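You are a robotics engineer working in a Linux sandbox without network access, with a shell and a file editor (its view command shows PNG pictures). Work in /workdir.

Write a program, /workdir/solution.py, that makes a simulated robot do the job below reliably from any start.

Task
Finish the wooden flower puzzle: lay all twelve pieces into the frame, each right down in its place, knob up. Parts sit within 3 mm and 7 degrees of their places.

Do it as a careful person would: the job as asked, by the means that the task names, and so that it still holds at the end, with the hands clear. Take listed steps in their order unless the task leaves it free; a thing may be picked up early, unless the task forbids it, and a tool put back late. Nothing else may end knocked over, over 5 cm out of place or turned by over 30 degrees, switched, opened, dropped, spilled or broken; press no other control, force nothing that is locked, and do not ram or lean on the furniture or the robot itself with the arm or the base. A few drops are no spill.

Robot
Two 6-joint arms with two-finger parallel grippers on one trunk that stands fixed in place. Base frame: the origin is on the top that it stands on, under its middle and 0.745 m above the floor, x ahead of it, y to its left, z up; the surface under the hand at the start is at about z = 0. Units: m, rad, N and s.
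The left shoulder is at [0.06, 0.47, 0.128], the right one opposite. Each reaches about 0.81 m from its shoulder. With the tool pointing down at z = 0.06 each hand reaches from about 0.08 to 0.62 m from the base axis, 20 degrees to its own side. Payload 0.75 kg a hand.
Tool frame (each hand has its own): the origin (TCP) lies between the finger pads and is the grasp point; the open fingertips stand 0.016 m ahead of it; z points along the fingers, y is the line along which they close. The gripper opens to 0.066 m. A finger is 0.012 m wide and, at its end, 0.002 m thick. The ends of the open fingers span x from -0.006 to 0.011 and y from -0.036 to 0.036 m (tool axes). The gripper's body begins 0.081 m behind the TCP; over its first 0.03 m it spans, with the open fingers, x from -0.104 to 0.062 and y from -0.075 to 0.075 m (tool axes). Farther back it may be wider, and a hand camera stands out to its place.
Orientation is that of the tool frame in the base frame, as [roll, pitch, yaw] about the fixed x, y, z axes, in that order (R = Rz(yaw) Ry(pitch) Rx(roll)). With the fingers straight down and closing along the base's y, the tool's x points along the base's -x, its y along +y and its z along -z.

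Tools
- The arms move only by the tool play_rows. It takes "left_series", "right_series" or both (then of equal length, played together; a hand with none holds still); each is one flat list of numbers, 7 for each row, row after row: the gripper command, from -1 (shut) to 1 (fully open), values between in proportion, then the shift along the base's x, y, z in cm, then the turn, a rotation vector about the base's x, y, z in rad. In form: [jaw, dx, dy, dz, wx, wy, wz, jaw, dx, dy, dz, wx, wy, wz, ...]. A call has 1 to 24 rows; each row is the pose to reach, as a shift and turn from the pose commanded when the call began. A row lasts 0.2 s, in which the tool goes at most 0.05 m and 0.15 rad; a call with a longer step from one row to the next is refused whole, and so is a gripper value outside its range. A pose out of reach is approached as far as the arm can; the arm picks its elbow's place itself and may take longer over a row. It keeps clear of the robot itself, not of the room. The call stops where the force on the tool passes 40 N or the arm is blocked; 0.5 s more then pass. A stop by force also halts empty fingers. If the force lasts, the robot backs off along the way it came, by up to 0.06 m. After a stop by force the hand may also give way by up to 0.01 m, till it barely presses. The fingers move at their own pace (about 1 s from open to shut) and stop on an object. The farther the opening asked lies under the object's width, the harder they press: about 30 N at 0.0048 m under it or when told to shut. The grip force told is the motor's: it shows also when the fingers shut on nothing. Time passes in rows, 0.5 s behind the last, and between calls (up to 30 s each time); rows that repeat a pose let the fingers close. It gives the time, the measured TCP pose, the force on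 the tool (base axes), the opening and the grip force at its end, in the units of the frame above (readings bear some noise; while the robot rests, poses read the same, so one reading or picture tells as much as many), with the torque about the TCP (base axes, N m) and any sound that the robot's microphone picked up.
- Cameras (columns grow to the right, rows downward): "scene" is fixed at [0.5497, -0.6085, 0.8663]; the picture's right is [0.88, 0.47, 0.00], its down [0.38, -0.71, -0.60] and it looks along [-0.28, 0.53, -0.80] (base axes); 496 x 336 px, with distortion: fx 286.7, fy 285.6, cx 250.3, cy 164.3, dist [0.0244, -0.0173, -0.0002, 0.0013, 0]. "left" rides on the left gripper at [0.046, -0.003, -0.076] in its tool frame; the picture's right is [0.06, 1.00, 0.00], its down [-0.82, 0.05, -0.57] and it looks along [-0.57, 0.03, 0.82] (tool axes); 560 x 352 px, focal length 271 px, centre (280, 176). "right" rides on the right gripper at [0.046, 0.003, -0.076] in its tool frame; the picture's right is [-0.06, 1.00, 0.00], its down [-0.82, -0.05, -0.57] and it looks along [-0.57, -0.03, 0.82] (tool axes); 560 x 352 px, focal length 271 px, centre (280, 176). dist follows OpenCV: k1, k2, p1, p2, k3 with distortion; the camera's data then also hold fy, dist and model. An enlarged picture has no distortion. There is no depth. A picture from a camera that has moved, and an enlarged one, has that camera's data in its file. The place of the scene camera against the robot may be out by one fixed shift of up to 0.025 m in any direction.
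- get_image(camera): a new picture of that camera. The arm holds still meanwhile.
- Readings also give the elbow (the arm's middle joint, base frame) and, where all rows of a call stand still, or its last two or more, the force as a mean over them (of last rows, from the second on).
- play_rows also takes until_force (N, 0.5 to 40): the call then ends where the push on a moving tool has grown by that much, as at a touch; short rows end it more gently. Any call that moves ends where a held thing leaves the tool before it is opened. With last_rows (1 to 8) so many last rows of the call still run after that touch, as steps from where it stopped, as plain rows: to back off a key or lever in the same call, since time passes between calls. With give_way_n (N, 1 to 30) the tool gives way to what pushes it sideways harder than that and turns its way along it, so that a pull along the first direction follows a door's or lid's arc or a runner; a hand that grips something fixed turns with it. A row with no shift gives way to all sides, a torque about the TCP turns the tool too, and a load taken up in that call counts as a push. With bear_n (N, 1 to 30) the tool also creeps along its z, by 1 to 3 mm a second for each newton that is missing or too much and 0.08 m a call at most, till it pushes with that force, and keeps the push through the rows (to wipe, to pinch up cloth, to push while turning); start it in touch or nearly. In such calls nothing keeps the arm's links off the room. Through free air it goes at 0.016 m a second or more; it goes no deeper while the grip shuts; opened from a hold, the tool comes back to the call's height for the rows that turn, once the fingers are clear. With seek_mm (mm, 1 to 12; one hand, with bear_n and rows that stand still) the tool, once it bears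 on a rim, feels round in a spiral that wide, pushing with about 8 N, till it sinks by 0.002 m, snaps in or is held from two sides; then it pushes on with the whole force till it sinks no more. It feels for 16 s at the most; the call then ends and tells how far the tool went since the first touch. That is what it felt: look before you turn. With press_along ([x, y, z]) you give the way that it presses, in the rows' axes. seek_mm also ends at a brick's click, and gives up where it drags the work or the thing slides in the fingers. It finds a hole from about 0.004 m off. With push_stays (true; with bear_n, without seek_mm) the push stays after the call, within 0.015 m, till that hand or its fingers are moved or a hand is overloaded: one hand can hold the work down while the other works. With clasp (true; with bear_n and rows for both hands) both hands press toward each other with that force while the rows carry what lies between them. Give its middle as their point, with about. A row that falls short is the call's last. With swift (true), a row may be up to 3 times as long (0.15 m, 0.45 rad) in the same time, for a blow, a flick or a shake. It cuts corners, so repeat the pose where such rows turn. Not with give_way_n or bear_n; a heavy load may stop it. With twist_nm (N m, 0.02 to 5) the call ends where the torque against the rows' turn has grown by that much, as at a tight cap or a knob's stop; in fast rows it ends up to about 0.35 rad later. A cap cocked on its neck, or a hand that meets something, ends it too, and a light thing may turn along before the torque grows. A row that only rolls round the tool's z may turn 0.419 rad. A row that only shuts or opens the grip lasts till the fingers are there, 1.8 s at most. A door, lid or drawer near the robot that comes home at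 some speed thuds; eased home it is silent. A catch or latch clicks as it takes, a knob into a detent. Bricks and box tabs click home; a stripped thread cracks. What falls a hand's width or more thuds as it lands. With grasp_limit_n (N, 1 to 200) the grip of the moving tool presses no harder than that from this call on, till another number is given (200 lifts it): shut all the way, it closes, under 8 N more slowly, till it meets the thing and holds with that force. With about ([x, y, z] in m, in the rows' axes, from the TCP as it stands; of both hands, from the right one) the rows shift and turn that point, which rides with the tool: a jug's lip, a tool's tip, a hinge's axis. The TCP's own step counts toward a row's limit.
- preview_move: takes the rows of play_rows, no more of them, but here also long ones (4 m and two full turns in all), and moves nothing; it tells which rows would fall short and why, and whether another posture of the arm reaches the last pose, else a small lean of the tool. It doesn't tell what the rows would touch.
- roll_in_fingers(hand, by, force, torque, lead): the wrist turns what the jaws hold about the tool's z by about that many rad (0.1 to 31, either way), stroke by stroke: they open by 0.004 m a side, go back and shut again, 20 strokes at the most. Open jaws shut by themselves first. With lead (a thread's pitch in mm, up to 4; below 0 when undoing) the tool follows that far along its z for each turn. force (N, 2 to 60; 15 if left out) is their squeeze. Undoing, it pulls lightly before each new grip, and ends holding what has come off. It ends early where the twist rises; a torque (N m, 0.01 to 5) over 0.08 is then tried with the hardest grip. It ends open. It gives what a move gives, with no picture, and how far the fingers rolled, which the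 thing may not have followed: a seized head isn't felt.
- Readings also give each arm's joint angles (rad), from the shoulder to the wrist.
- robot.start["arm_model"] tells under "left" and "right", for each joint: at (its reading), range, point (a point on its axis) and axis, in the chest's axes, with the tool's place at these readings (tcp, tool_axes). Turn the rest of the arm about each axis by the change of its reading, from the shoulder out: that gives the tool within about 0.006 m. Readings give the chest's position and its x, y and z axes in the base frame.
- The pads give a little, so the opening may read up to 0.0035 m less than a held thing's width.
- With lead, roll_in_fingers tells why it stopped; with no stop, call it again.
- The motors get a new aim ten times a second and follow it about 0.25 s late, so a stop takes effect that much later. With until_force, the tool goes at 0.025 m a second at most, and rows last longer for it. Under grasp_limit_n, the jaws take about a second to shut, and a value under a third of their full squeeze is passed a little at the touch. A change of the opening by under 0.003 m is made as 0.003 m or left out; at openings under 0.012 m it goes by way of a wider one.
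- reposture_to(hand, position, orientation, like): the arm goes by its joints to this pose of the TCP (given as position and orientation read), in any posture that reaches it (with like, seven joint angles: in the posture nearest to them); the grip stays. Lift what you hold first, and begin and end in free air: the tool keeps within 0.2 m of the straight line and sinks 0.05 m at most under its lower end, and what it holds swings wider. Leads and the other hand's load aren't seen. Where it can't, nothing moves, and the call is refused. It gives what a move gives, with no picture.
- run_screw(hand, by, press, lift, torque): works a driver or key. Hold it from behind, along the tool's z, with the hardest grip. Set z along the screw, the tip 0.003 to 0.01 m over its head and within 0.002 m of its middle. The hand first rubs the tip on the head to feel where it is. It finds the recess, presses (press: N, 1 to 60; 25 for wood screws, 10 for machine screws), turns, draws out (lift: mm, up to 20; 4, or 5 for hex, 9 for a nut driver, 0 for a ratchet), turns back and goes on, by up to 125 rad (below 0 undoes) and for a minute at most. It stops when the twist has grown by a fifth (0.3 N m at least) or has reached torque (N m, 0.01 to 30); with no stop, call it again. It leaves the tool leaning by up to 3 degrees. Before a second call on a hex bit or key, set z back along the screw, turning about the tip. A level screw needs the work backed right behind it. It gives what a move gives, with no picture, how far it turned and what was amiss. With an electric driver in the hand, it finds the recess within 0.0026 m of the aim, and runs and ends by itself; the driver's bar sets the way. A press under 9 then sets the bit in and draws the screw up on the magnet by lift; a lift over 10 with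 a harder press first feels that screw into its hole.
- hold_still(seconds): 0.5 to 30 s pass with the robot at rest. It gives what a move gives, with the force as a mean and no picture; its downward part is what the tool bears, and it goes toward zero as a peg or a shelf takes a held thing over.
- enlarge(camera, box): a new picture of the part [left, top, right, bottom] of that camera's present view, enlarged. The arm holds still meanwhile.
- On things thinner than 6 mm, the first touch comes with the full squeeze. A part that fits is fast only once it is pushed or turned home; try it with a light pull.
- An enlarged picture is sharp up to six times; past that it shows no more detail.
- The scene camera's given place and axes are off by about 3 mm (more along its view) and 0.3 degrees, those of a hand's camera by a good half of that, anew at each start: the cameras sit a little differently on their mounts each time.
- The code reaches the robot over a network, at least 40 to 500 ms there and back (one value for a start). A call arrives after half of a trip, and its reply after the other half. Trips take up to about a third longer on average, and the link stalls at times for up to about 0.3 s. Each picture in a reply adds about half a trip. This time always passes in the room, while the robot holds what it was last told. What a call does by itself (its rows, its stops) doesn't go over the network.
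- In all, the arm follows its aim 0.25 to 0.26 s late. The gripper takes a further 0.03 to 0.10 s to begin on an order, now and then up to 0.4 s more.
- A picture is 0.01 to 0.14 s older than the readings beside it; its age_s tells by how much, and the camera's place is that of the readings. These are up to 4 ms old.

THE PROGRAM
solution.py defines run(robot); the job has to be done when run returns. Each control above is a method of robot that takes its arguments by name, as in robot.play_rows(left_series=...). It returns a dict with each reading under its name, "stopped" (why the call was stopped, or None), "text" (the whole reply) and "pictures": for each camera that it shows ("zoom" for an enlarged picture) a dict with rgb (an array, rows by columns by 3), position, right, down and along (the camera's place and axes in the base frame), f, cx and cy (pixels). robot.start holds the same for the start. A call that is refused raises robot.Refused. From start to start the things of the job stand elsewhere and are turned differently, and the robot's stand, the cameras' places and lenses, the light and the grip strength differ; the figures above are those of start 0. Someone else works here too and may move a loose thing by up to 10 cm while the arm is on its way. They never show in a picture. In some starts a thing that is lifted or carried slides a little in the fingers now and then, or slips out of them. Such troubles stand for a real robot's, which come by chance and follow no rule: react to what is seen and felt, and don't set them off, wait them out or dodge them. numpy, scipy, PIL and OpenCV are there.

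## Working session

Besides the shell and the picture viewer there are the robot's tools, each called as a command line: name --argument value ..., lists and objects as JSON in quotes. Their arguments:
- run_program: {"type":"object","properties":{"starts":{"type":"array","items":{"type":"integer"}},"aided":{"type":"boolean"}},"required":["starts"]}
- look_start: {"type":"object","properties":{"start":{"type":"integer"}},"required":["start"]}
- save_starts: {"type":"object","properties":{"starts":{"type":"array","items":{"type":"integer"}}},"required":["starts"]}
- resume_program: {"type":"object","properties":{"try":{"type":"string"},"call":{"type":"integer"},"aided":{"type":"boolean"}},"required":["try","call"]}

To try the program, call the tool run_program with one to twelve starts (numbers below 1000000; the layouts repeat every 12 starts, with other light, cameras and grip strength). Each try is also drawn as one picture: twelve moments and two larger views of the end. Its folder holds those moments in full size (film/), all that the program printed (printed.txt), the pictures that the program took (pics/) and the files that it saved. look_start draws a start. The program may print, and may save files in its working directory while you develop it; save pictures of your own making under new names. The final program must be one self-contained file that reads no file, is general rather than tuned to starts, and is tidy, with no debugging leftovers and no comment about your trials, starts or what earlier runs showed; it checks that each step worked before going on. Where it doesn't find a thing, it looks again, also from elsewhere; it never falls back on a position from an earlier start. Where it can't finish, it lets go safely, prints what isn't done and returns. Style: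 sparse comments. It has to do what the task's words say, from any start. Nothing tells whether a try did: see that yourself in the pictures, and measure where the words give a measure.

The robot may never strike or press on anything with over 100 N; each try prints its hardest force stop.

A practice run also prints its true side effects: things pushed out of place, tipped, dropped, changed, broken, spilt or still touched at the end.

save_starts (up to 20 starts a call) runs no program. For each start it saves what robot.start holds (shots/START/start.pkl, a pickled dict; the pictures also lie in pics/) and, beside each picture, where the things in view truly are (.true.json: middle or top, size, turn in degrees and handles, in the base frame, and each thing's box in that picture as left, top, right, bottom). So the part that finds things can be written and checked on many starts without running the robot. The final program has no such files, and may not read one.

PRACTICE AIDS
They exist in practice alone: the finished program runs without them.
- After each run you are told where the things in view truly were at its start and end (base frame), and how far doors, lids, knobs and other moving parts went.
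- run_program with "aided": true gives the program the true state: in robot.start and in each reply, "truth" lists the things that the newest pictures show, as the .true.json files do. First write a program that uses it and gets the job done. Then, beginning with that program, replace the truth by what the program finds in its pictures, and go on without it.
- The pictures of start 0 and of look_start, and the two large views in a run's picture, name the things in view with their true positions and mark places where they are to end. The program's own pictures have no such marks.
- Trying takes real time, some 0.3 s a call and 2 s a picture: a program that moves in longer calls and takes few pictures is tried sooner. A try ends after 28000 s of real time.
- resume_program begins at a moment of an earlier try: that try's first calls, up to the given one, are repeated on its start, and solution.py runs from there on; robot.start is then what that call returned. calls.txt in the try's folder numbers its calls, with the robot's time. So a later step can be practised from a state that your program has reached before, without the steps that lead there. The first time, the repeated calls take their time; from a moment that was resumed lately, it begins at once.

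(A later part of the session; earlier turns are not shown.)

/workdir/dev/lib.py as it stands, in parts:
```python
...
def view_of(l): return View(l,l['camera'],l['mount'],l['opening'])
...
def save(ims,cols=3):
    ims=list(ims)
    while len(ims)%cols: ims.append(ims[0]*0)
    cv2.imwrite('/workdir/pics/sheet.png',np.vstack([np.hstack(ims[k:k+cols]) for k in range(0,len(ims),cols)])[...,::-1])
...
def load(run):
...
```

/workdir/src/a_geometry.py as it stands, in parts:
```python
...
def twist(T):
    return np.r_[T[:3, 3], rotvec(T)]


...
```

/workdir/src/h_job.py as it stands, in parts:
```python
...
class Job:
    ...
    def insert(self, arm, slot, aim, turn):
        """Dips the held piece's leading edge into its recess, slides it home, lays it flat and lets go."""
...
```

View /workdir/pics/sheet.png

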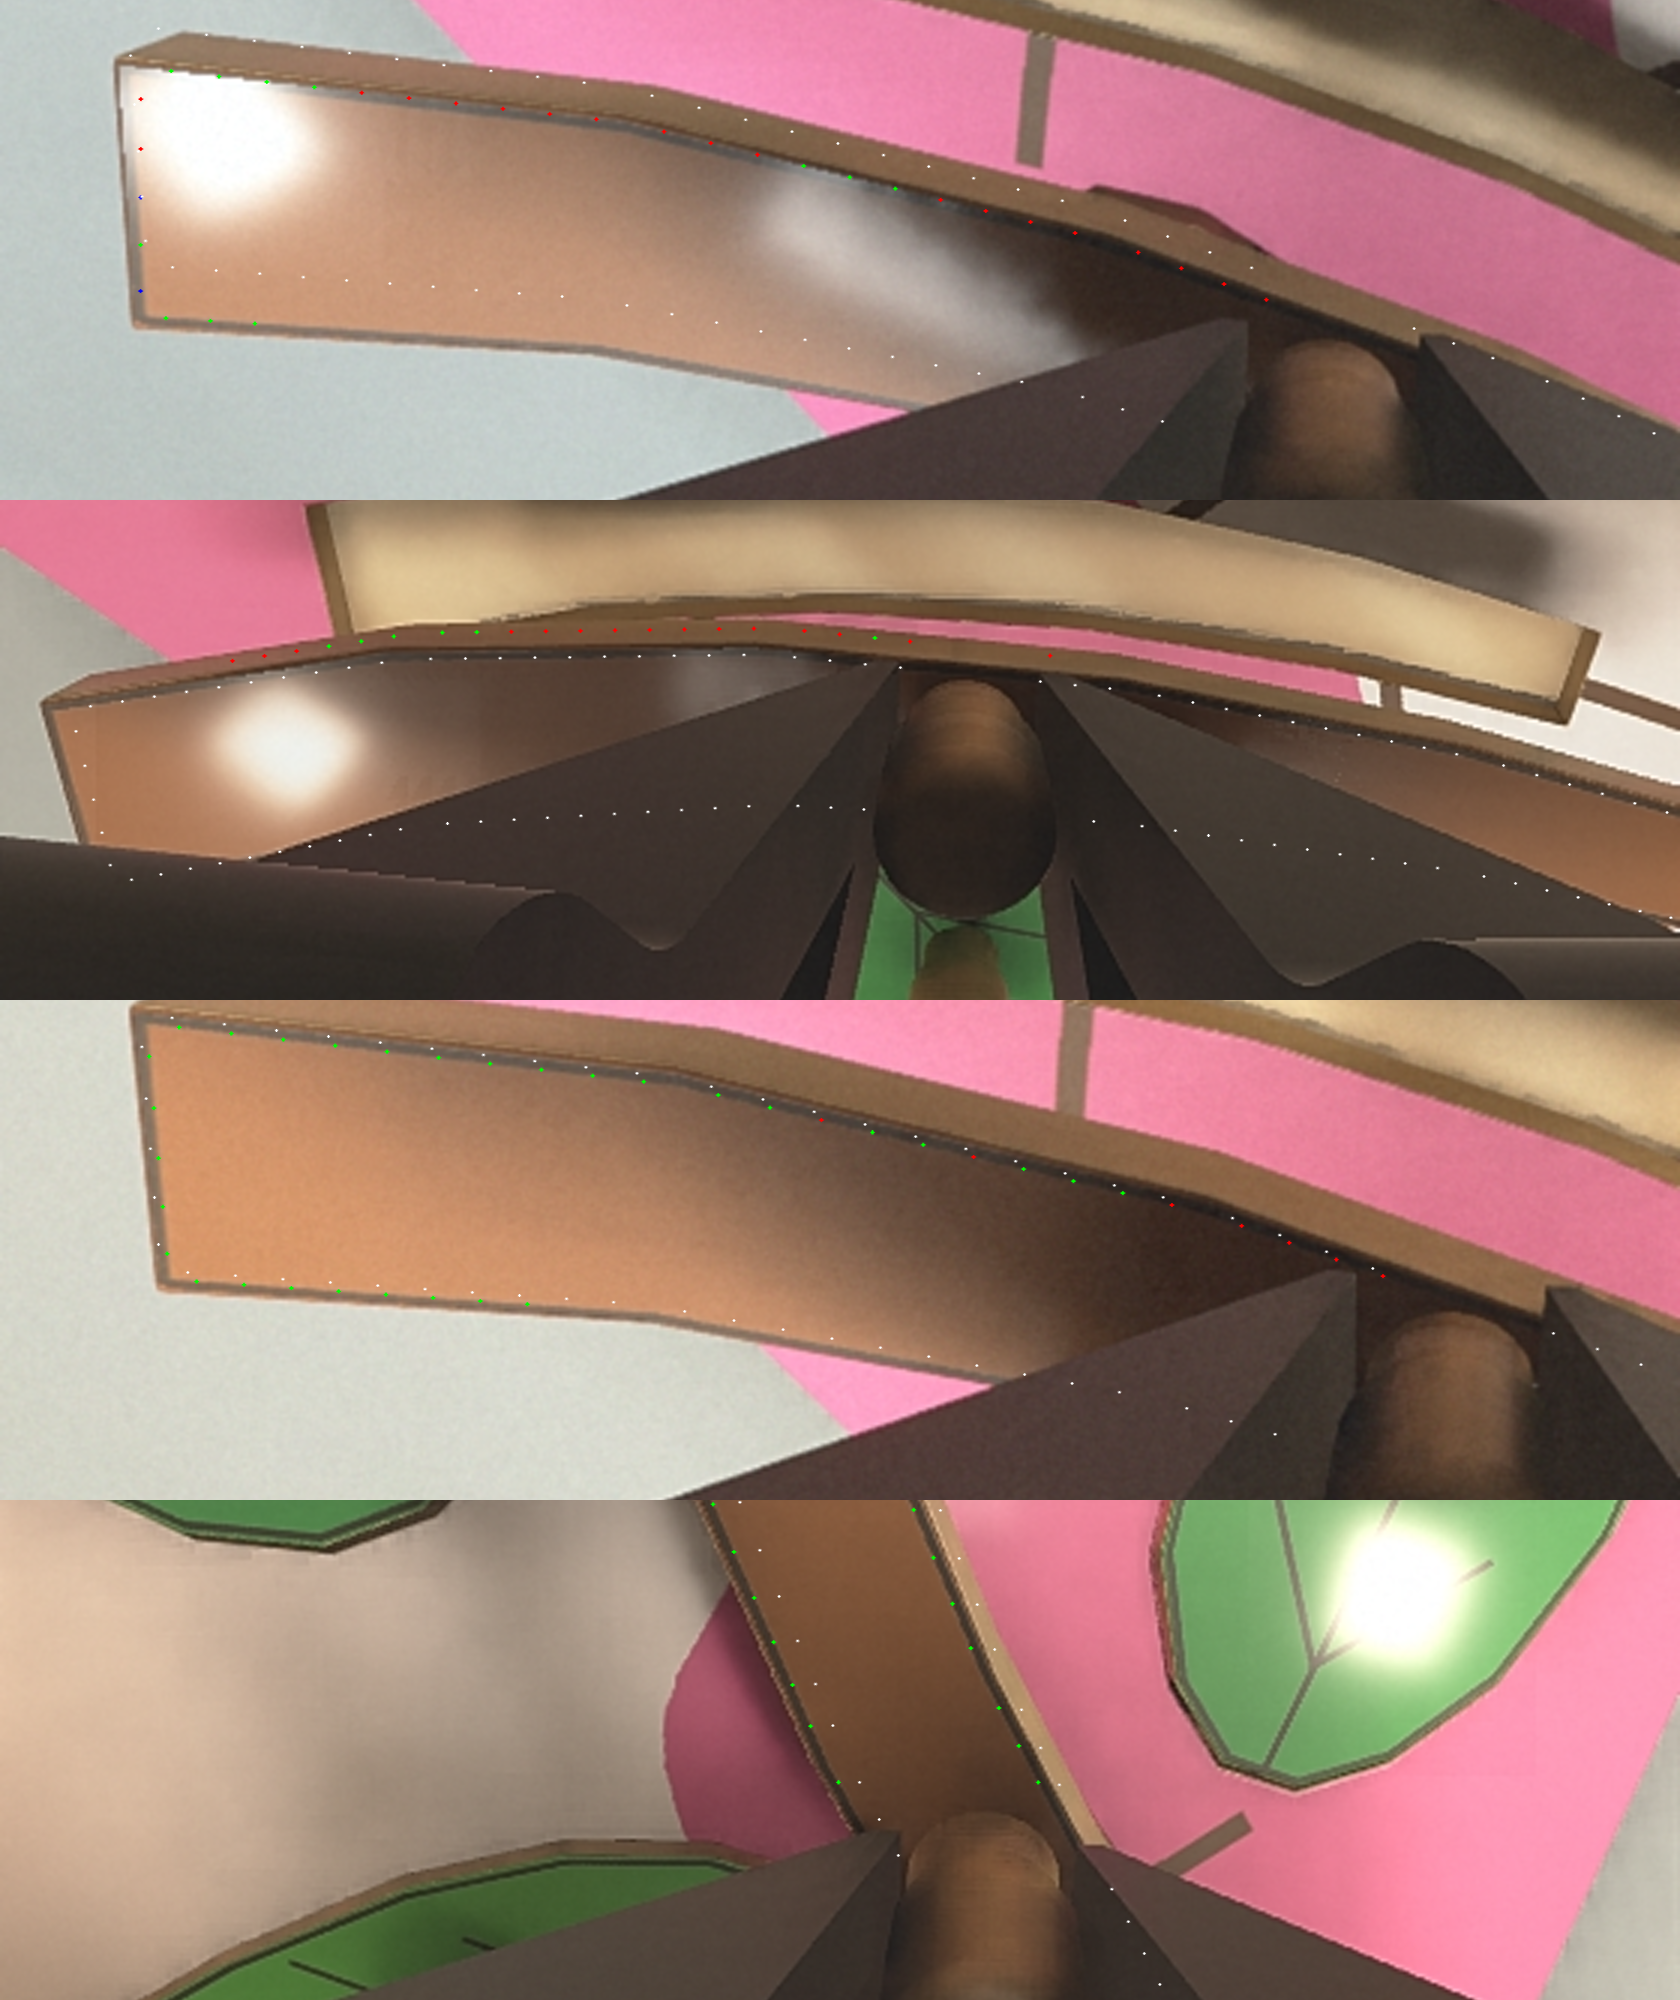

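```bash
cd /workdir; cat > dev/v10.py <<'EOF'
import sys;sys.path.insert(0,'dev')
from lib import *
ims=[];cache_={}
for a in sys.argv[1:]:
    run,i=a.split(':');i=int(i)
    if run not in cache_: cache_={run:load(run)}
    l=cache_[run][i];v=view_of(l)
    im=cv2.resize(((v.rgb/255.)**.6*255).astype('u1'),None,fx=1.75,fy=1.75,interpolation=cv2.INTER_CUBIC)
    m=cv2.resize(v.free,None,fx=1.75,fy=1.75,interpolation=cv2.INTER_NEAREST)
    cv2.drawContours(im,cv2.findContours(m,cv2.RETR_LIST,cv2.CHAIN_APPROX_NONE)[0],-1,(0,255,255),1)
    print(a,l['tag'],l['side'],l['opening'],v.zoom,twist(l['mount'])[:3]);ims.append(im)
save(ims,2)
EOF
python dev/v10.py 025_start5:54 025_start5:43 025_start5:34 025_start5:26 025_start4:1394 025_start2:30
```

```text
025_start5:54 hover left 10.1 1.0 [ 47.55  -1.31 -75.85]
025_start5:43 hover right 10.6 1.0 [ 46.77   1.81 -75.19]
025_start5:34 check left 65.8 1.0 [ 47.55  -1.31 -75.85]
025_start5:26 inspect left 66.0 3.451291512915129 [ 47.55  -1.31 -75.85]
025_start4:1394 hover left 10.1 1.0 [ 44.76  -2.93 -76.6 ]
025_start2:30 hover left 10.5 1.0 [ 46.66  -4.08 -76.14]
```

View /workdir/pics/sheet.png

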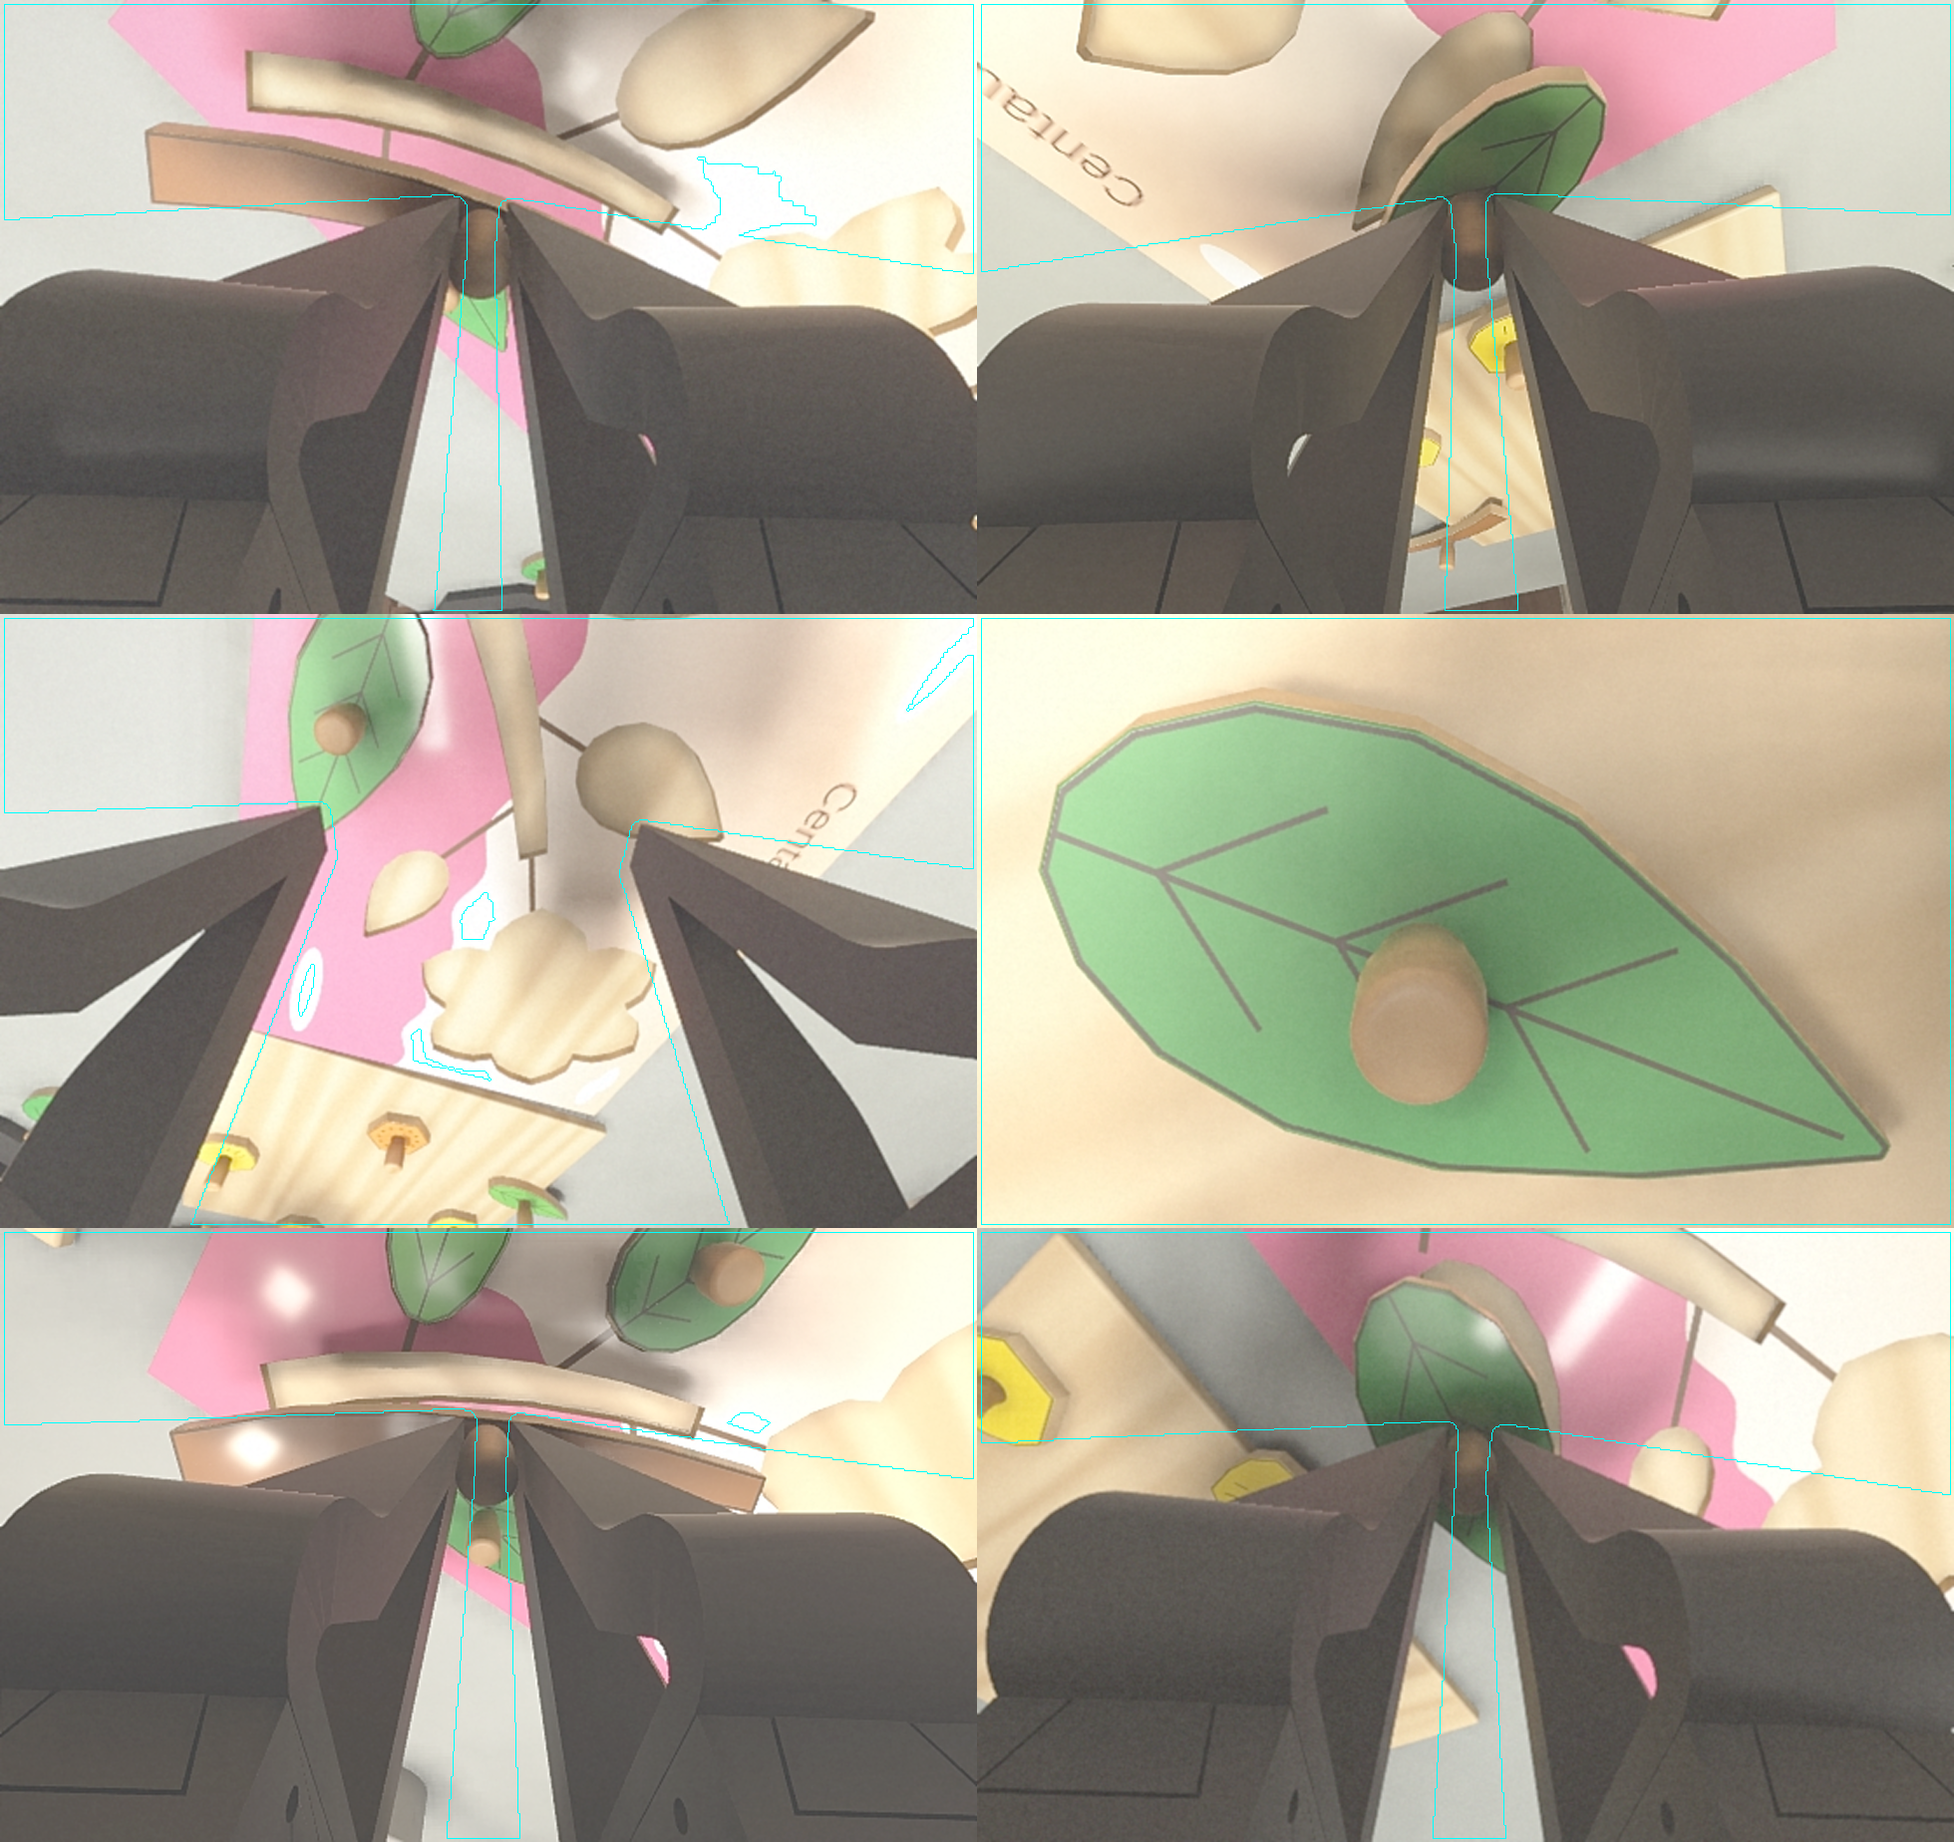

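```bash
cd /workdir; ls; wc -l src/*.py; cat src/a_geometry.py src/b_puzzle.py src/c_vision.py
```

```text
__pycache__
backup
dev
old
pics
runs
shots
solution.py
src
start0
  122 src/a_geometry.py
   91 src/b_puzzle.py
  258 src/c_vision.py
  150 src/d_pieces.py
  229 src/e_arm.py
  202 src/f_scene.py
  129 src/g_plan.py
  512 src/h_job.py
 1693 total
"""Lays the twelve pieces of the wooden flower puzzle into their frame. Lengths are in mm."""
import copy
from functools import cache
from itertools import product

import cv2
import numpy as np
from numpy.lib.stride_tricks import sliding_window_view
from scipy.optimize import least_squares, linear_sum_assignment, minimize
from scipy.spatial.transform import Rotation


class Setback(Exception):
    """A step did not work out."""


# ---------------------------------------------------------------- poses and polygons


def pose(shift=(0, 0, 0), turn=(0, 0, 0)):
    T = np.eye(4)
    T[:3, :3] = cv2.Rodrigues(np.array(turn, float))[0]
    T[:3, 3] = shift
    return T


def flat(x, y, yaw, z=0.0):
    return pose((x, y, z), (0, 0, yaw))


def inv(T):
    out = np.eye(4)
    out[:3, :3] = T[:3, :3].T
    out[:3, 3] = -T[:3, :3].T @ T[:3, 3]
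    return out


def apply(T, points):
    return np.asarray(points, float) @ T[:3, :3].T + T[:3, 3]


def rotvec(T):
    return Rotation.from_matrix(T[:3, :3]).as_rotvec()


def twist(T):
    return np.r_[T[:3, 3], rotvec(T)]


def difference(A, B):
    """Shift and turn from B to A, in the outer axes."""
    return np.r_[A[:3, 3] - B[:3, 3], rotvec(A @ inv(B))]


def yaw_of(T):
    return np.arctan2(T[1, 0] - T[0, 1], T[0, 0] + T[1, 1])


def tilt_of(T):
    return np.arccos(np.clip(T[2, 2], -1, 1))


def levelled(T, z):
    return flat(T[0, 3], T[1, 3], yaw_of(T), z)


def raised(T, height):
    return pose((0, 0, height)) @ T


def distance(A, B):
    return np.hypot(*(A[:2, 3] - B[:2, 3]))


def wrap(angle, period=2 * np.pi):
    return (angle + period / 2) % period - period / 2


def unit(v):
    return v / np.maximum(np.linalg.norm(v, axis=-1, keepdims=True), 1e-9)


def lift(points, z=0.0):
    return np.c_[points, np.full(len(points), z)]


def put(T, polygon):
    return apply(T, lift(polygon))[:, :2]


def polar(radius, degrees):
    return np.c_[radius * np.cos(np.radians(degrees)), radius * np.sin(np.radians(degrees))]


def outward(tangent):
    return tangent[..., ::-1] * [1, -1]


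def shrunk(polygon, by):
    after = outward(unit(np.roll(polygon, -1, 0) - polygon))
    before = np.roll(after, 1, 0)
    return polygon - by * (before + after) / (1 + (before * after).sum(1, keepdims=True))


def depth_in(polygon, points):
    contour = polygon.astype('f4')
    return np.array([cv2.pointPolygonTest(contour, (float(p[0]), float(p[1])), True) for p in points])


def walk(polygon, step, closed=True, margin=0.8):
    """Points along the sides of a polygon, and their outward normals."""
    points, normals = [], []
    for a, b in zip(polygon, np.roll(polygon, -1, 0) if closed else polygon[1:]):
        length = np.linalg.norm(b - a) - 2 * margin
        if length > 0.3:
            count = max(1, round(length / step))
            for s in margin + (np.arange(count) + 0.5) * length / count:
                points.append(a + unit(b - a) * s)
                normals.append(outward(unit(b - a)))
    return np.array(points), np.array(normals)


# ---------------------------------------------------------------- the puzzle
# Frame axes: origin in the middle of the top face, x toward the flower.
# Piece axes: origin on the top face under the knob, x toward the tip.

FRAME_HEIGHT, RECESS_DEPTH, SEAT_HEIGHT, BOARD_HEIGHT = 18.0, 5.4, 2.0, 8.0
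THICKNESS, CLEARANCE, LINE_INSET, LINE_WIDTH = 7.0, 0.5, 0.72, 0.65
KNOB_HEIGHT, KNOB_NECK, KNOB_RADIUS, KNOB_ROUNDING = 19.7, 8.5, 6.0, 1.6
SOLE = pose((0, 0, -THICKNESS))
PAD, GRIP_HEIGHT = np.array([2.5, 0, 8.0]), 13.0  # where the finger pads take the knob, in tool and in piece axes
FRAME_OUTLINE = np.array([(-140, -105), (140, -105), (140, 105), (-140, 105)], float)
STEMS = [((-3.7, 0), (20, 10.7)), ((-46, -0.3), (-48.8, -17.7)), ((-88.5, -36.7), (-85.5, -45)),
         ((-78.2, -59.7), (-69.8, -68.3)), ((-18.5, -14), (9.5, -31.5))]
CLOUDS = [(-123.5, 90.5, 14, 4.9), (-106.3, 86.3, 17, 5.8), (106.7, 94.8, 11.3, 3.9), (120.7, 90.6, 12.8, 4.4),
          (102.7, -69.5, 29.7, 6.5)]


def colour(*rgb):
    return np.log(np.array(rgb, float) + 20)


CREAM, PEACH, PINK, CLOUD = colour(235, 226, 212), colour(228, 180, 140), colour(232, 122, 148), colour(238, 234, 224)
FLOOR, WALL, INK, TABLE = colour(215, 185, 130), colour(135, 100, 60), colour(90, 70, 60), colour(150, 152, 147)
LINE, KNOB, AROUND = colour(70, 60, 45), colour(175, 125, 85), colour(160, 140, 110)
PAINT = {'yellow': colour(215, 185, 55), 'orange': colour(225, 135, 70), 'green': colour(90, 160, 80),
         'brown': colour(150, 92, 58)}


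def wave(x):
    return -16.8 + 2.9 * np.sin(x * np.pi / 20)


def print_colour(points):
    k = np.clip(points[:, 1:2] / 105, 0, 1)
    return np.where(points[:, 1:2] < wave(points[:, :1]), PINK, CREAM * (1 - k) + PEACH * k)


class Kind:
    """A shape of piece: the dark line printed round its face, other prints, and its places in the frame.
    It goes into its recess sloping down by `dip`, toe first, and then slides home by `stride`."""

    def __init__(self, name, paint, line, places, dip, stride, marks=(), dots=(), symmetry=1):
        self.name, self.paint, self.line, self.places = name, paint, line, places
        self.marks, self.dots, self.symmetry = np.array(marks, float), dots, symmetry
        self.outline = shrunk(line, -LINE_INSET)
        self.radius = np.linalg.norm(self.outline, axis=1).max()
        self.lead, self.toe = unit(np.array(stride)), (*self.outline[np.argmax(self.outline @ dip)], -THICKNESS)
        self.entry = SOLE @ pose((-stride[0], -stride[1], 0), (-dip[1], dip[0], 0)) @ inv(SOLE)

    def recess(self, place):
        return put(place, shrunk(self.outline, -CLEARANCE))


def seat(x, y, degrees):
    return flat(x, y, np.radians(degrees), SEAT_HEIGHT)


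def mirrored(x, y):
    return np.array([(a, -b) for a, b in zip(x, y)] + [(a, b) for a, b in zip(x[::-1], y[::-1]) if b], float)


def leaf(name, place, x, y):
    length = x[-1] - x[0] + 0.95
    veins = [((x[0] + 1, 0), (0.52 * length, 0))]
    veins += [((at * length, 0), ((at + 0.148) * length, side * 0.56 * max(y))) for at in (-0.3, -0.1, 0.1) for side in (-1, 1)]
    return Kind(name, 'green', mirrored(x, y), [place], (4.2 / x[-1], 0), (3.0, 0), marks=veins)


FLOWER = seat(72.08, 36.04, 22.0)
PETAL = Kind('petal', 'yellow', mirrored([-17.9, 0.4, 9.6, 16.31, 22.01], [9.93, 20.53, 17.63, 10.6, 0]),
             [FLOWER @ flat(0, 0, k * np.pi / 3) @ pose((37.2, 0, 0)) for k in range(6)], (0.16, 0), (1.8, 0),
             marks=[((8.9, 4.9), (13.95, 5.9)), ((10.0, 0), (16.9, 0)), ((8.9, -4.9), (13.95, -5.9))])
MIDDLE = Kind('middle', 'orange', polar(19.92, np.arange(30, 390, 60)), [FLOWER], (0.17, 0), (2.0, 0),
              dots=polar(12.35, np.arange(0, 360, 30)), symmetry=6)
STALK = Kind('stalk', 'brown', np.array([
    (39.12, 1.25), (11.76, 4.98), (-15.92, 6.13), (-43.2, 4.18), (-69.59, -1.23), (-69.61, -16.35), (-43.5, -9.72),
    (-15.68, -6.38), (11.58, -6.28), (39.7, -8.81), (65.17, -13.12), (65.18, -4.51)]),
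    [seat(-60.78, -33.84, 38.95)], (-0.045, -0.12), (-1.6, -1.2))
LEAVES = [leaf('large leaf', seat(-29.03, -73.04, -8.0), [-35.99, -30.92, -21.61, -7.8, 8.4, 27.94, 50.27],
               [3.57, 10.57, 16.24, 18.99, 17.48, 11.1, 0.46]),
          leaf('long leaf', seat(-98.9, -4.14, 108.0), [-32.79, -28.3, -19.68, -7.13, 7.86, 25.51, 45.76],
               [2.62, 7.64, 12.06, 14.05, 12.85, 8.16, 0.15]),
          leaf('broad leaf', seat(-41.92, 26.02, 80.0), [-25.1, -21.56, -15.18, -5.45, 5.9, 19.65, 35.11],
               [3.52, 9.78, 14.94, 17.48, 16.08, 10.07, 0.42]),
          leaf('small leaf', seat(29.97, -40.0, -20.0), [-20.87, -18.05, -12.59, -4.63, 4.82, 16.23, 29.4],
               [2.35, 6.6, 10.22, 11.97, 11.01, 6.91, 0.05])]
KINDS = LEAVES + [STALK, PETAL, MIDDLE]
LOBE = shrunk(PETAL.outline, -CLEARANCE / 2)[1:7]
RECESSES = [k.recess(k.places[0]) for k in LEAVES + [STALK]]
RECESSES.append(shrunk(np.vstack([put(T, LOBE) for T in PETAL.places]), -CLEARANCE / 2))


# ---------------------------------------------------------------- fitting edge models to pictures


class Edges:
    """Edge samples. Going along its normal, each has a colour step at `first` and another at `second`.
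    The second step of a wall shows only when the wall faces the camera. A `plain` one has even paint before it,
    and its second step counts only while the two blur into one."""

    FIELDS = ('first', 'second', 'normal', 'tangent', 'before', 'between', 'after', 'wall', 'plain', 'weight')

    def __init__(self, first, second, normal, before, between, after, wall=False, plain=False, weight=1.0, tangent=None):
        count = len(first)
        self.first, self.second = first, second
        self.normal = normal if normal.shape[1] == 3 else lift(normal)
        self.tangent = np.cross((0, 0, 1), self.normal) if tangent is None else np.broadcast_to(tangent, (count, 3))
        self.before, self.between, self.after = (np.broadcast_to(c, (count, 3)) for c in (before, between, after))
        self.wall, self.plain, self.weight = (np.broadcast_to(v, count) for v in (wall, plain, weight))

    @staticmethod
    def join(parts):
        return Edges(**{name: np.concatenate([getattr(p, name) for p in parts]) for name in Edges.FIELDS})

    def only(self, keep):
        return Edges(**{name: getattr(self, name)[keep] for name in Edges.FIELDS})

    def moved(self, T):
        out = self.only(slice(None))
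        out.first, out.second = apply(T, self.first), apply(T, self.second)
        out.normal, out.tangent = self.normal @ T[:3, :3].T, self.tangent @ T[:3, :3].T
        return out


def stroke(points, normals, width, ground, ink):
    return Edges(lift(points - width / 2 * normals), lift(points + width / 2 * normals), normals, ground, ink, ground)


def frame_edges():
    points, normals = walk(FRAME_OUTLINE, 5)
    parts = [Edges(lift(points), lift(points, -FRAME_HEIGHT), normals, print_colour(points), WALL, TABLE, True, weight=0.0)]
    for recess in RECESSES:
        points, normals = walk(recess, 3)
        parts.append(Edges(lift(points), lift(points, -RECESS_DEPTH), -normals, print_colour(points), WALL, FLOOR, True))
    x = np.arange(-138, 139, 3.0)
    points, normals = np.c_[x, wave(x)], unit(np.c_[wave(x - 0.5) - wave(x + 0.5), np.ones(len(x))])
    clear = np.all([depth_in(recess, points) < -3 for recess in RECESSES], 0)
    parts.append(Edges(lift(points), lift(points), normals, PINK, CREAM, CREAM).only(clear))
    for stem in STEMS:
        points, normals = walk(np.array(stem), 3, False, 2)
        parts.append(stroke(points, normals, 2.1, print_colour(points), INK))
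    for x, y, a, b in CLOUDS:
        ring = polar(1.0, np.linspace(0, 360, int(1.5 * a), endpoint=False))
        points = ring * (a, b) + (x, y)
        clear = np.all([np.hypot(*((points - c[:2]) / np.add(c[2:], 1.5)).T) > 1 for c in CLOUDS if c[0] != x], 0)
        ground = print_colour(points)
        parts.append(Edges(lift(points), lift(points), unit(ring / (a, b)), CLOUD, ground, ground).only(clear))
    return Edges.join(parts)


FRAME_EDGES = frame_edges()
FINGER_BLADE = np.array([(8.3, 0, 16.6), (8.3, 2.2, 16.6), (-2.3, 0, 16.6), (-2.3, 2.2, 16.6), (19, 0, -28), (-16, 0, -60),
                         (19, 70, -28), (-16, 70, -60)], float)


class View:
    """A picture, with the camera's pose in the world and the part of it that the fingers leave free."""

    def __init__(self, picture, camera, mount, opening):
        self.rgb, self.f = picture['rgb'], picture['f']
        self.centre = np.array([picture['cx'], picture['cy']]) - 0.5
        self.camera, self.zoom = camera, picture['f'] / 271
        self.log = np.log(self.rgb.astype('f4') + 20)
        self.blurs = {}
        self.free = cv2.dilate((self.rgb.min(2) < 248).astype('u1'), np.ones((9, 9), 'u1'))
        self.free[[0, 1, -2, -1]] = self.free[:, [0, 1, -2, -1]] = 0
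        for side in (-1, 1):
            self.hide(self.free, apply(inv(mount), (FINGER_BLADE + (0, opening / 2, 0)) * (1, side, 1)), 3 * self.zoom)

    def but(self, **changes):
        other = copy.copy(self)
        vars(other).update(changes)
        return other

    def pixels(self, points):
        return self.f * points[..., :2] / np.maximum(points[..., 2:], 3) + self.centre

    def hide(self, mask, points, margin):
        hull = cv2.convexHull(np.clip(self.pixels(points), -2e4, 2e4).round().astype('i4'))
        cv2.fillConvexPoly(mask, hull, 0)
        cv2.polylines(mask, [hull], True, 0, int(2 * margin + 1))

    def blurred(self, sigma):
        if sigma not in self.blurs:
            self.blurs[sigma] = cv2.GaussianBlur(self.log, (0, 0), sigma)
        return self.blurs[sigma]

    def on_plane(self, pixels, z):
        rays = lift((np.atleast_2d(pixels) - self.centre) / self.f, 1.0) @ self.camera[:3, :3].T
        return self.camera[:3, 3] + rays * (z - self.camera[2, 3]) / np.minimum(rays[:, 2:], -0.05)

    def sees(self, points):
        points = apply(inv(self.camera), points)
        return (points[:, 2] > 20) & (sample(self.free, self.pixels(points)[None], True)[0] > 0)


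def sample(image, pixels, nearest=False):
    pixels = np.ascontiguousarray(pixels, 'f4')
    return cv2.remap(image, pixels, None, cv2.INTER_NEAREST if nearest else cv2.INTER_LINEAR, borderMode=cv2.BORDER_REPLICATE)


def responses(view, edges, T, reach, sigma):
    """How well the picture shows each visible edge sample at each offset along its normal. T is in camera axes."""
    X = apply(T, edges.first)
    at = view.pixels(X)
    seen = np.flatnonzero((X[:, 2] > 20) & (sample(view.free, at[None], True)[0] > 0))
    if len(seen) < 6:
        return None
    X, at, R = X[seen], at[seen], T[:3, :3].T
    along = unit(view.pixels(X + 0.1 * edges.tangent[seen] @ R) - at)
    across = outward(along)
    across *= np.sign(((view.pixels(X + 0.1 * edges.normal[seen] @ R) - at) * across).sum(1, keepdims=True))
    gap = ((view.pixels(apply(T, edges.second[seen])) - at) * across).sum(1)
    hidden = (edges.wall[seen] & (gap <= 0))[:, None]
    gap = np.maximum(gap, 0)
    step1 = np.where(hidden, edges.after[seen], edges.between[seen]) - edges.before[seen]
    step2 = np.where(hidden | (edges.plain[seen] & (gap > 3))[:, None], 0, edges.after[seen] - edges.between[seen])
    step2 = step2 * edges.weight[seen, None]
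    spacing = 0.6 * sigma
    count, lead = int(np.ceil(reach / spacing)) + 2, int(2.4 * view.f / X[:, 2].mean() / spacing)
    lead *= bool(lead > 6 and edges.plain.any())
    offsets = np.arange(-count - lead, count + 1) * spacing
    image, aside, slopes = view.blurred(sigma), 1.2 * sigma * along[:, None], []
    for step, shift in ((step1, 0 * gap), (step2, gap)):
        where = at[:, None] + (offsets + shift[:, None])[..., None] * across[:, None]
        profile = np.einsum('ndc,nc->nd', sample(image, where - aside) + sample(image, where + aside), step)
        slopes.append(1.2 * (profile[:, 2:] - profile[:, :-2]))
    response, offsets = (slopes[0] + slopes[1])[:, lead:], offsets[lead + 1:-1]
    if lead:
        response -= edges.plain[seen, None] * sliding_window_view(np.abs(slopes[0][:, :-7]), lead - 6, 1).max(2)
    overlap = np.exp(-0.35 * (gap / sigma) ** 2)
    size = np.sqrt(np.maximum((step1 ** 2 + step2 ** 2 + 2 * overlap[:, None] * step1 * step2).sum(1), 0.02))
    response *= sample(view.free, at[:, None] + offsets[:, None] * across[:, None], True)
    return seen, X, across, offsets, response / (size * (0.5 * size + 0.05))[:, None]


def nearest_peaks(offsets, response, reach):
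    inner = response[:, 1:-1]
    quality = np.tanh(inner) * ((inner > response[:, :-2]) & (inner >= response[:, 2:]))
    best = np.argmax(quality / (1 + (offsets[1:-1] / reach) ** 2), 1)
    rows = np.arange(len(best))
    a, b, c = (response[rows, best + k] for k in range(3))
    between = np.clip(0.5 * (a - c) / np.minimum(a - 2 * b + c, -1e-9), -1, 1)
    return offsets[best + 1] + (offsets[1] - offsets[0]) * between, np.clip(quality[rows, best], 0, 1)


class Fit:
    """A pose, the share of the visible edge samples that agree with it, and their number."""

    def __init__(self, T, score=0.0, count=0):
        self.T, self.score, self.count = T, score, count


def best_of(fits):
    return max(fits, key=lambda f: f.score, default=Fit(None))


def seen_from(edges, T):
    """A model may depend on where the camera is. T is its pose in camera axes."""
    return edges(inv(T)[:3, 3]) if callable(edges) else edges


def matches(view, edges, T, reach, sigma):
    """For each visible edge sample: how it moves with the pose, how far off its edge is, and how clear that is."""
    T = inv(view.camera) @ T
    model = seen_from(edges, T)
    found = responses(view, model, T, reach, sigma)
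    if found is None:
        return np.zeros((0, 6)), [], []
    seen, X, across, offsets, response = found
    pull = np.c_[across, -(across * X[:, :2]).sum(1) / X[:, 2]] * view.f / X[:, 2:] @ T[:3, :3]
    return (np.c_[pull, np.cross(model.first[seen], pull)], *nearest_peaks(offsets, response, reach))


def fit(views, edges, guess, stages, spread, prior=None):
    """Moves a model onto the edges in some pictures. Stages are (reach, blur) in pixels; spread is how far the pose
    may lie from the prior, in the model's own axes."""
    T, prior, stiffness = guess, guess if prior is None else prior, np.diag(1 / np.square(spread))
    for reach, sigma in stages:
        J, offset, quality = map(np.concatenate, zip(*(matches(view, edges, T, reach, sigma) for view in views)))
        if not len(J):
            return Fit(guess)
        home, x = stiffness @ twist(inv(T) @ prior), np.zeros(6)
        for tolerance in np.geomspace(0.7 * reach, max(0.4, 0.12 * reach), 6):
            weight = (quality / (1 + ((offset - J @ x) / tolerance) ** 2) / (0.5 * sigma)) ** 2
            x = np.linalg.solve(J.T @ (J * weight[:, None]) + stiffness, J.T @ (weight * offset) + home)
        T = T @ pose(x[:3], x[3:])
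    agree = quality * np.exp(-((offset - J @ x) / sigma) ** 2)
    return Fit(T, agree.mean(), len(agree))


def narrowing(reach):
    """Stages of a fit that starts this many pixels off."""
    return [(r, max(0.8, round(r / 5, 1))) for r in (reach, 0.7 * reach, 0.5 * reach, 0.35 * reach) if r > 3] + [(3, 0.8), (2, 0.8)]


def slide(view, edges, guesses, reach, sigma):
    """Shifts each guess across the picture to where most of its edges fit; returns these poses, best first."""
    steps = np.arange(-reach, reach + 1e-6, 0.7 * sigma)
    shifts = np.stack(np.meshgrid(steps, steps), -1).reshape(-1, 2)
    out = []
    for guess in guesses:
        T = inv(view.camera) @ guess
        found = responses(view, seen_from(edges, T), T, 1.42 * reach, sigma)
        if found is not None:
            seen, X, across, offsets, response = found
            index = np.rint((across @ shifts.T - offsets[0]) / (offsets[1] - offsets[0])).astype(int)
            scores = np.take_along_axis(np.clip(np.tanh(response), 0, 1), index, 1).sum(0) / (len(seen) + 10)
            middle = X.mean(0)
            target = middle + np.r_[shifts[scores.argmax()] * middle[2] / view.f, 0]
            out.append((scores.max(), view.camera @ pose(turn=np.cross(unit(middle), unit(target))) @ T))
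    return [T for _, T in sorted(out, key=lambda item: -item[0])]


# ---------------------------------------------------------------- finding the frame


def refit_frame(view, edges, guess, reach=36, turn=0.14):
    """Fits the frame with the camera's pose in doubt. The reach is in pixels."""
    about = [view.camera @ pose(turn=(0, 0, a)) @ inv(view.camera) @ guess for a in np.arange(-turn, turn + 1e-6, 0.035)]
    stages = [(16, 2.5), (12, 2.0), (8, 1.5), (5, 1.0), (3, 0.8), (2, 0.8)]
    return best_of(fit([view], edges, T, stages, (50, 50, 50, 0.3, 0.3, 0.3)) for T in slide(view, edges, about, reach, 2.5)[:3])


def find_frame(view, edges):
    """Searches the whole picture for the frame by its pink band."""
    cell, half = 4.0, 45
    x, y = np.meshgrid(np.arange(-100, 800, cell), np.arange(-500, 500, cell))
    ground = np.c_[x.ravel(), y.ravel(), np.full(x.size, FRAME_HEIGHT)]
    pixels = view.pixels(apply(inv(view.camera), ground)).reshape(*x.shape, 2)
    r, g, b = cv2.split(sample(view.blurred(1.0), pixels))
    pink = np.where((r + b - 2 * g > 0.13) & (b - g > 0.03), 1.0, -1.0).astype('f4') * sample(view.free, pixels, True)
    local = np.stack(np.meshgrid(*[np.arange(-half, half + 1) * cell] * 2), -1).reshape(-1, 2)
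    inside = depth_in(FRAME_OUTLINE, local)
    band = (inside > 0) & (local[:, 1] < wave(local[:, 0])) & np.all([depth_in(p, local) < 0 for p in RECESSES], 0)
    template = np.where(band, 1.0, np.where(inside > -12, -0.1, 0)).reshape(2 * half + 1, -1).astype('f4')
    found = []
    for degrees in range(0, 360, 6):
        turned = cv2.warpAffine(template, cv2.getRotationMatrix2D((half, half), -degrees, 1), template.shape)
        scores = cv2.filter2D(pink + 0.6 * np.abs(pink), -1, turned, borderType=cv2.BORDER_CONSTANT)
        k = scores.argmax()
        found.append((scores.max(), flat(*ground[k, :2], np.radians(degrees), FRAME_HEIGHT)))
    found.sort(key=lambda item: -item[0])
    guesses = []
    for score, T in found:
        if score > max(60, 0.7 * found[0][0]) and all(abs(wrap(yaw_of(T) - yaw_of(G))) > 0.3 for G in guesses):
            guesses.append(T)
    return best_of(refit_frame(view, edges, T, 24 * view.zoom) for T in guesses[:4])
```

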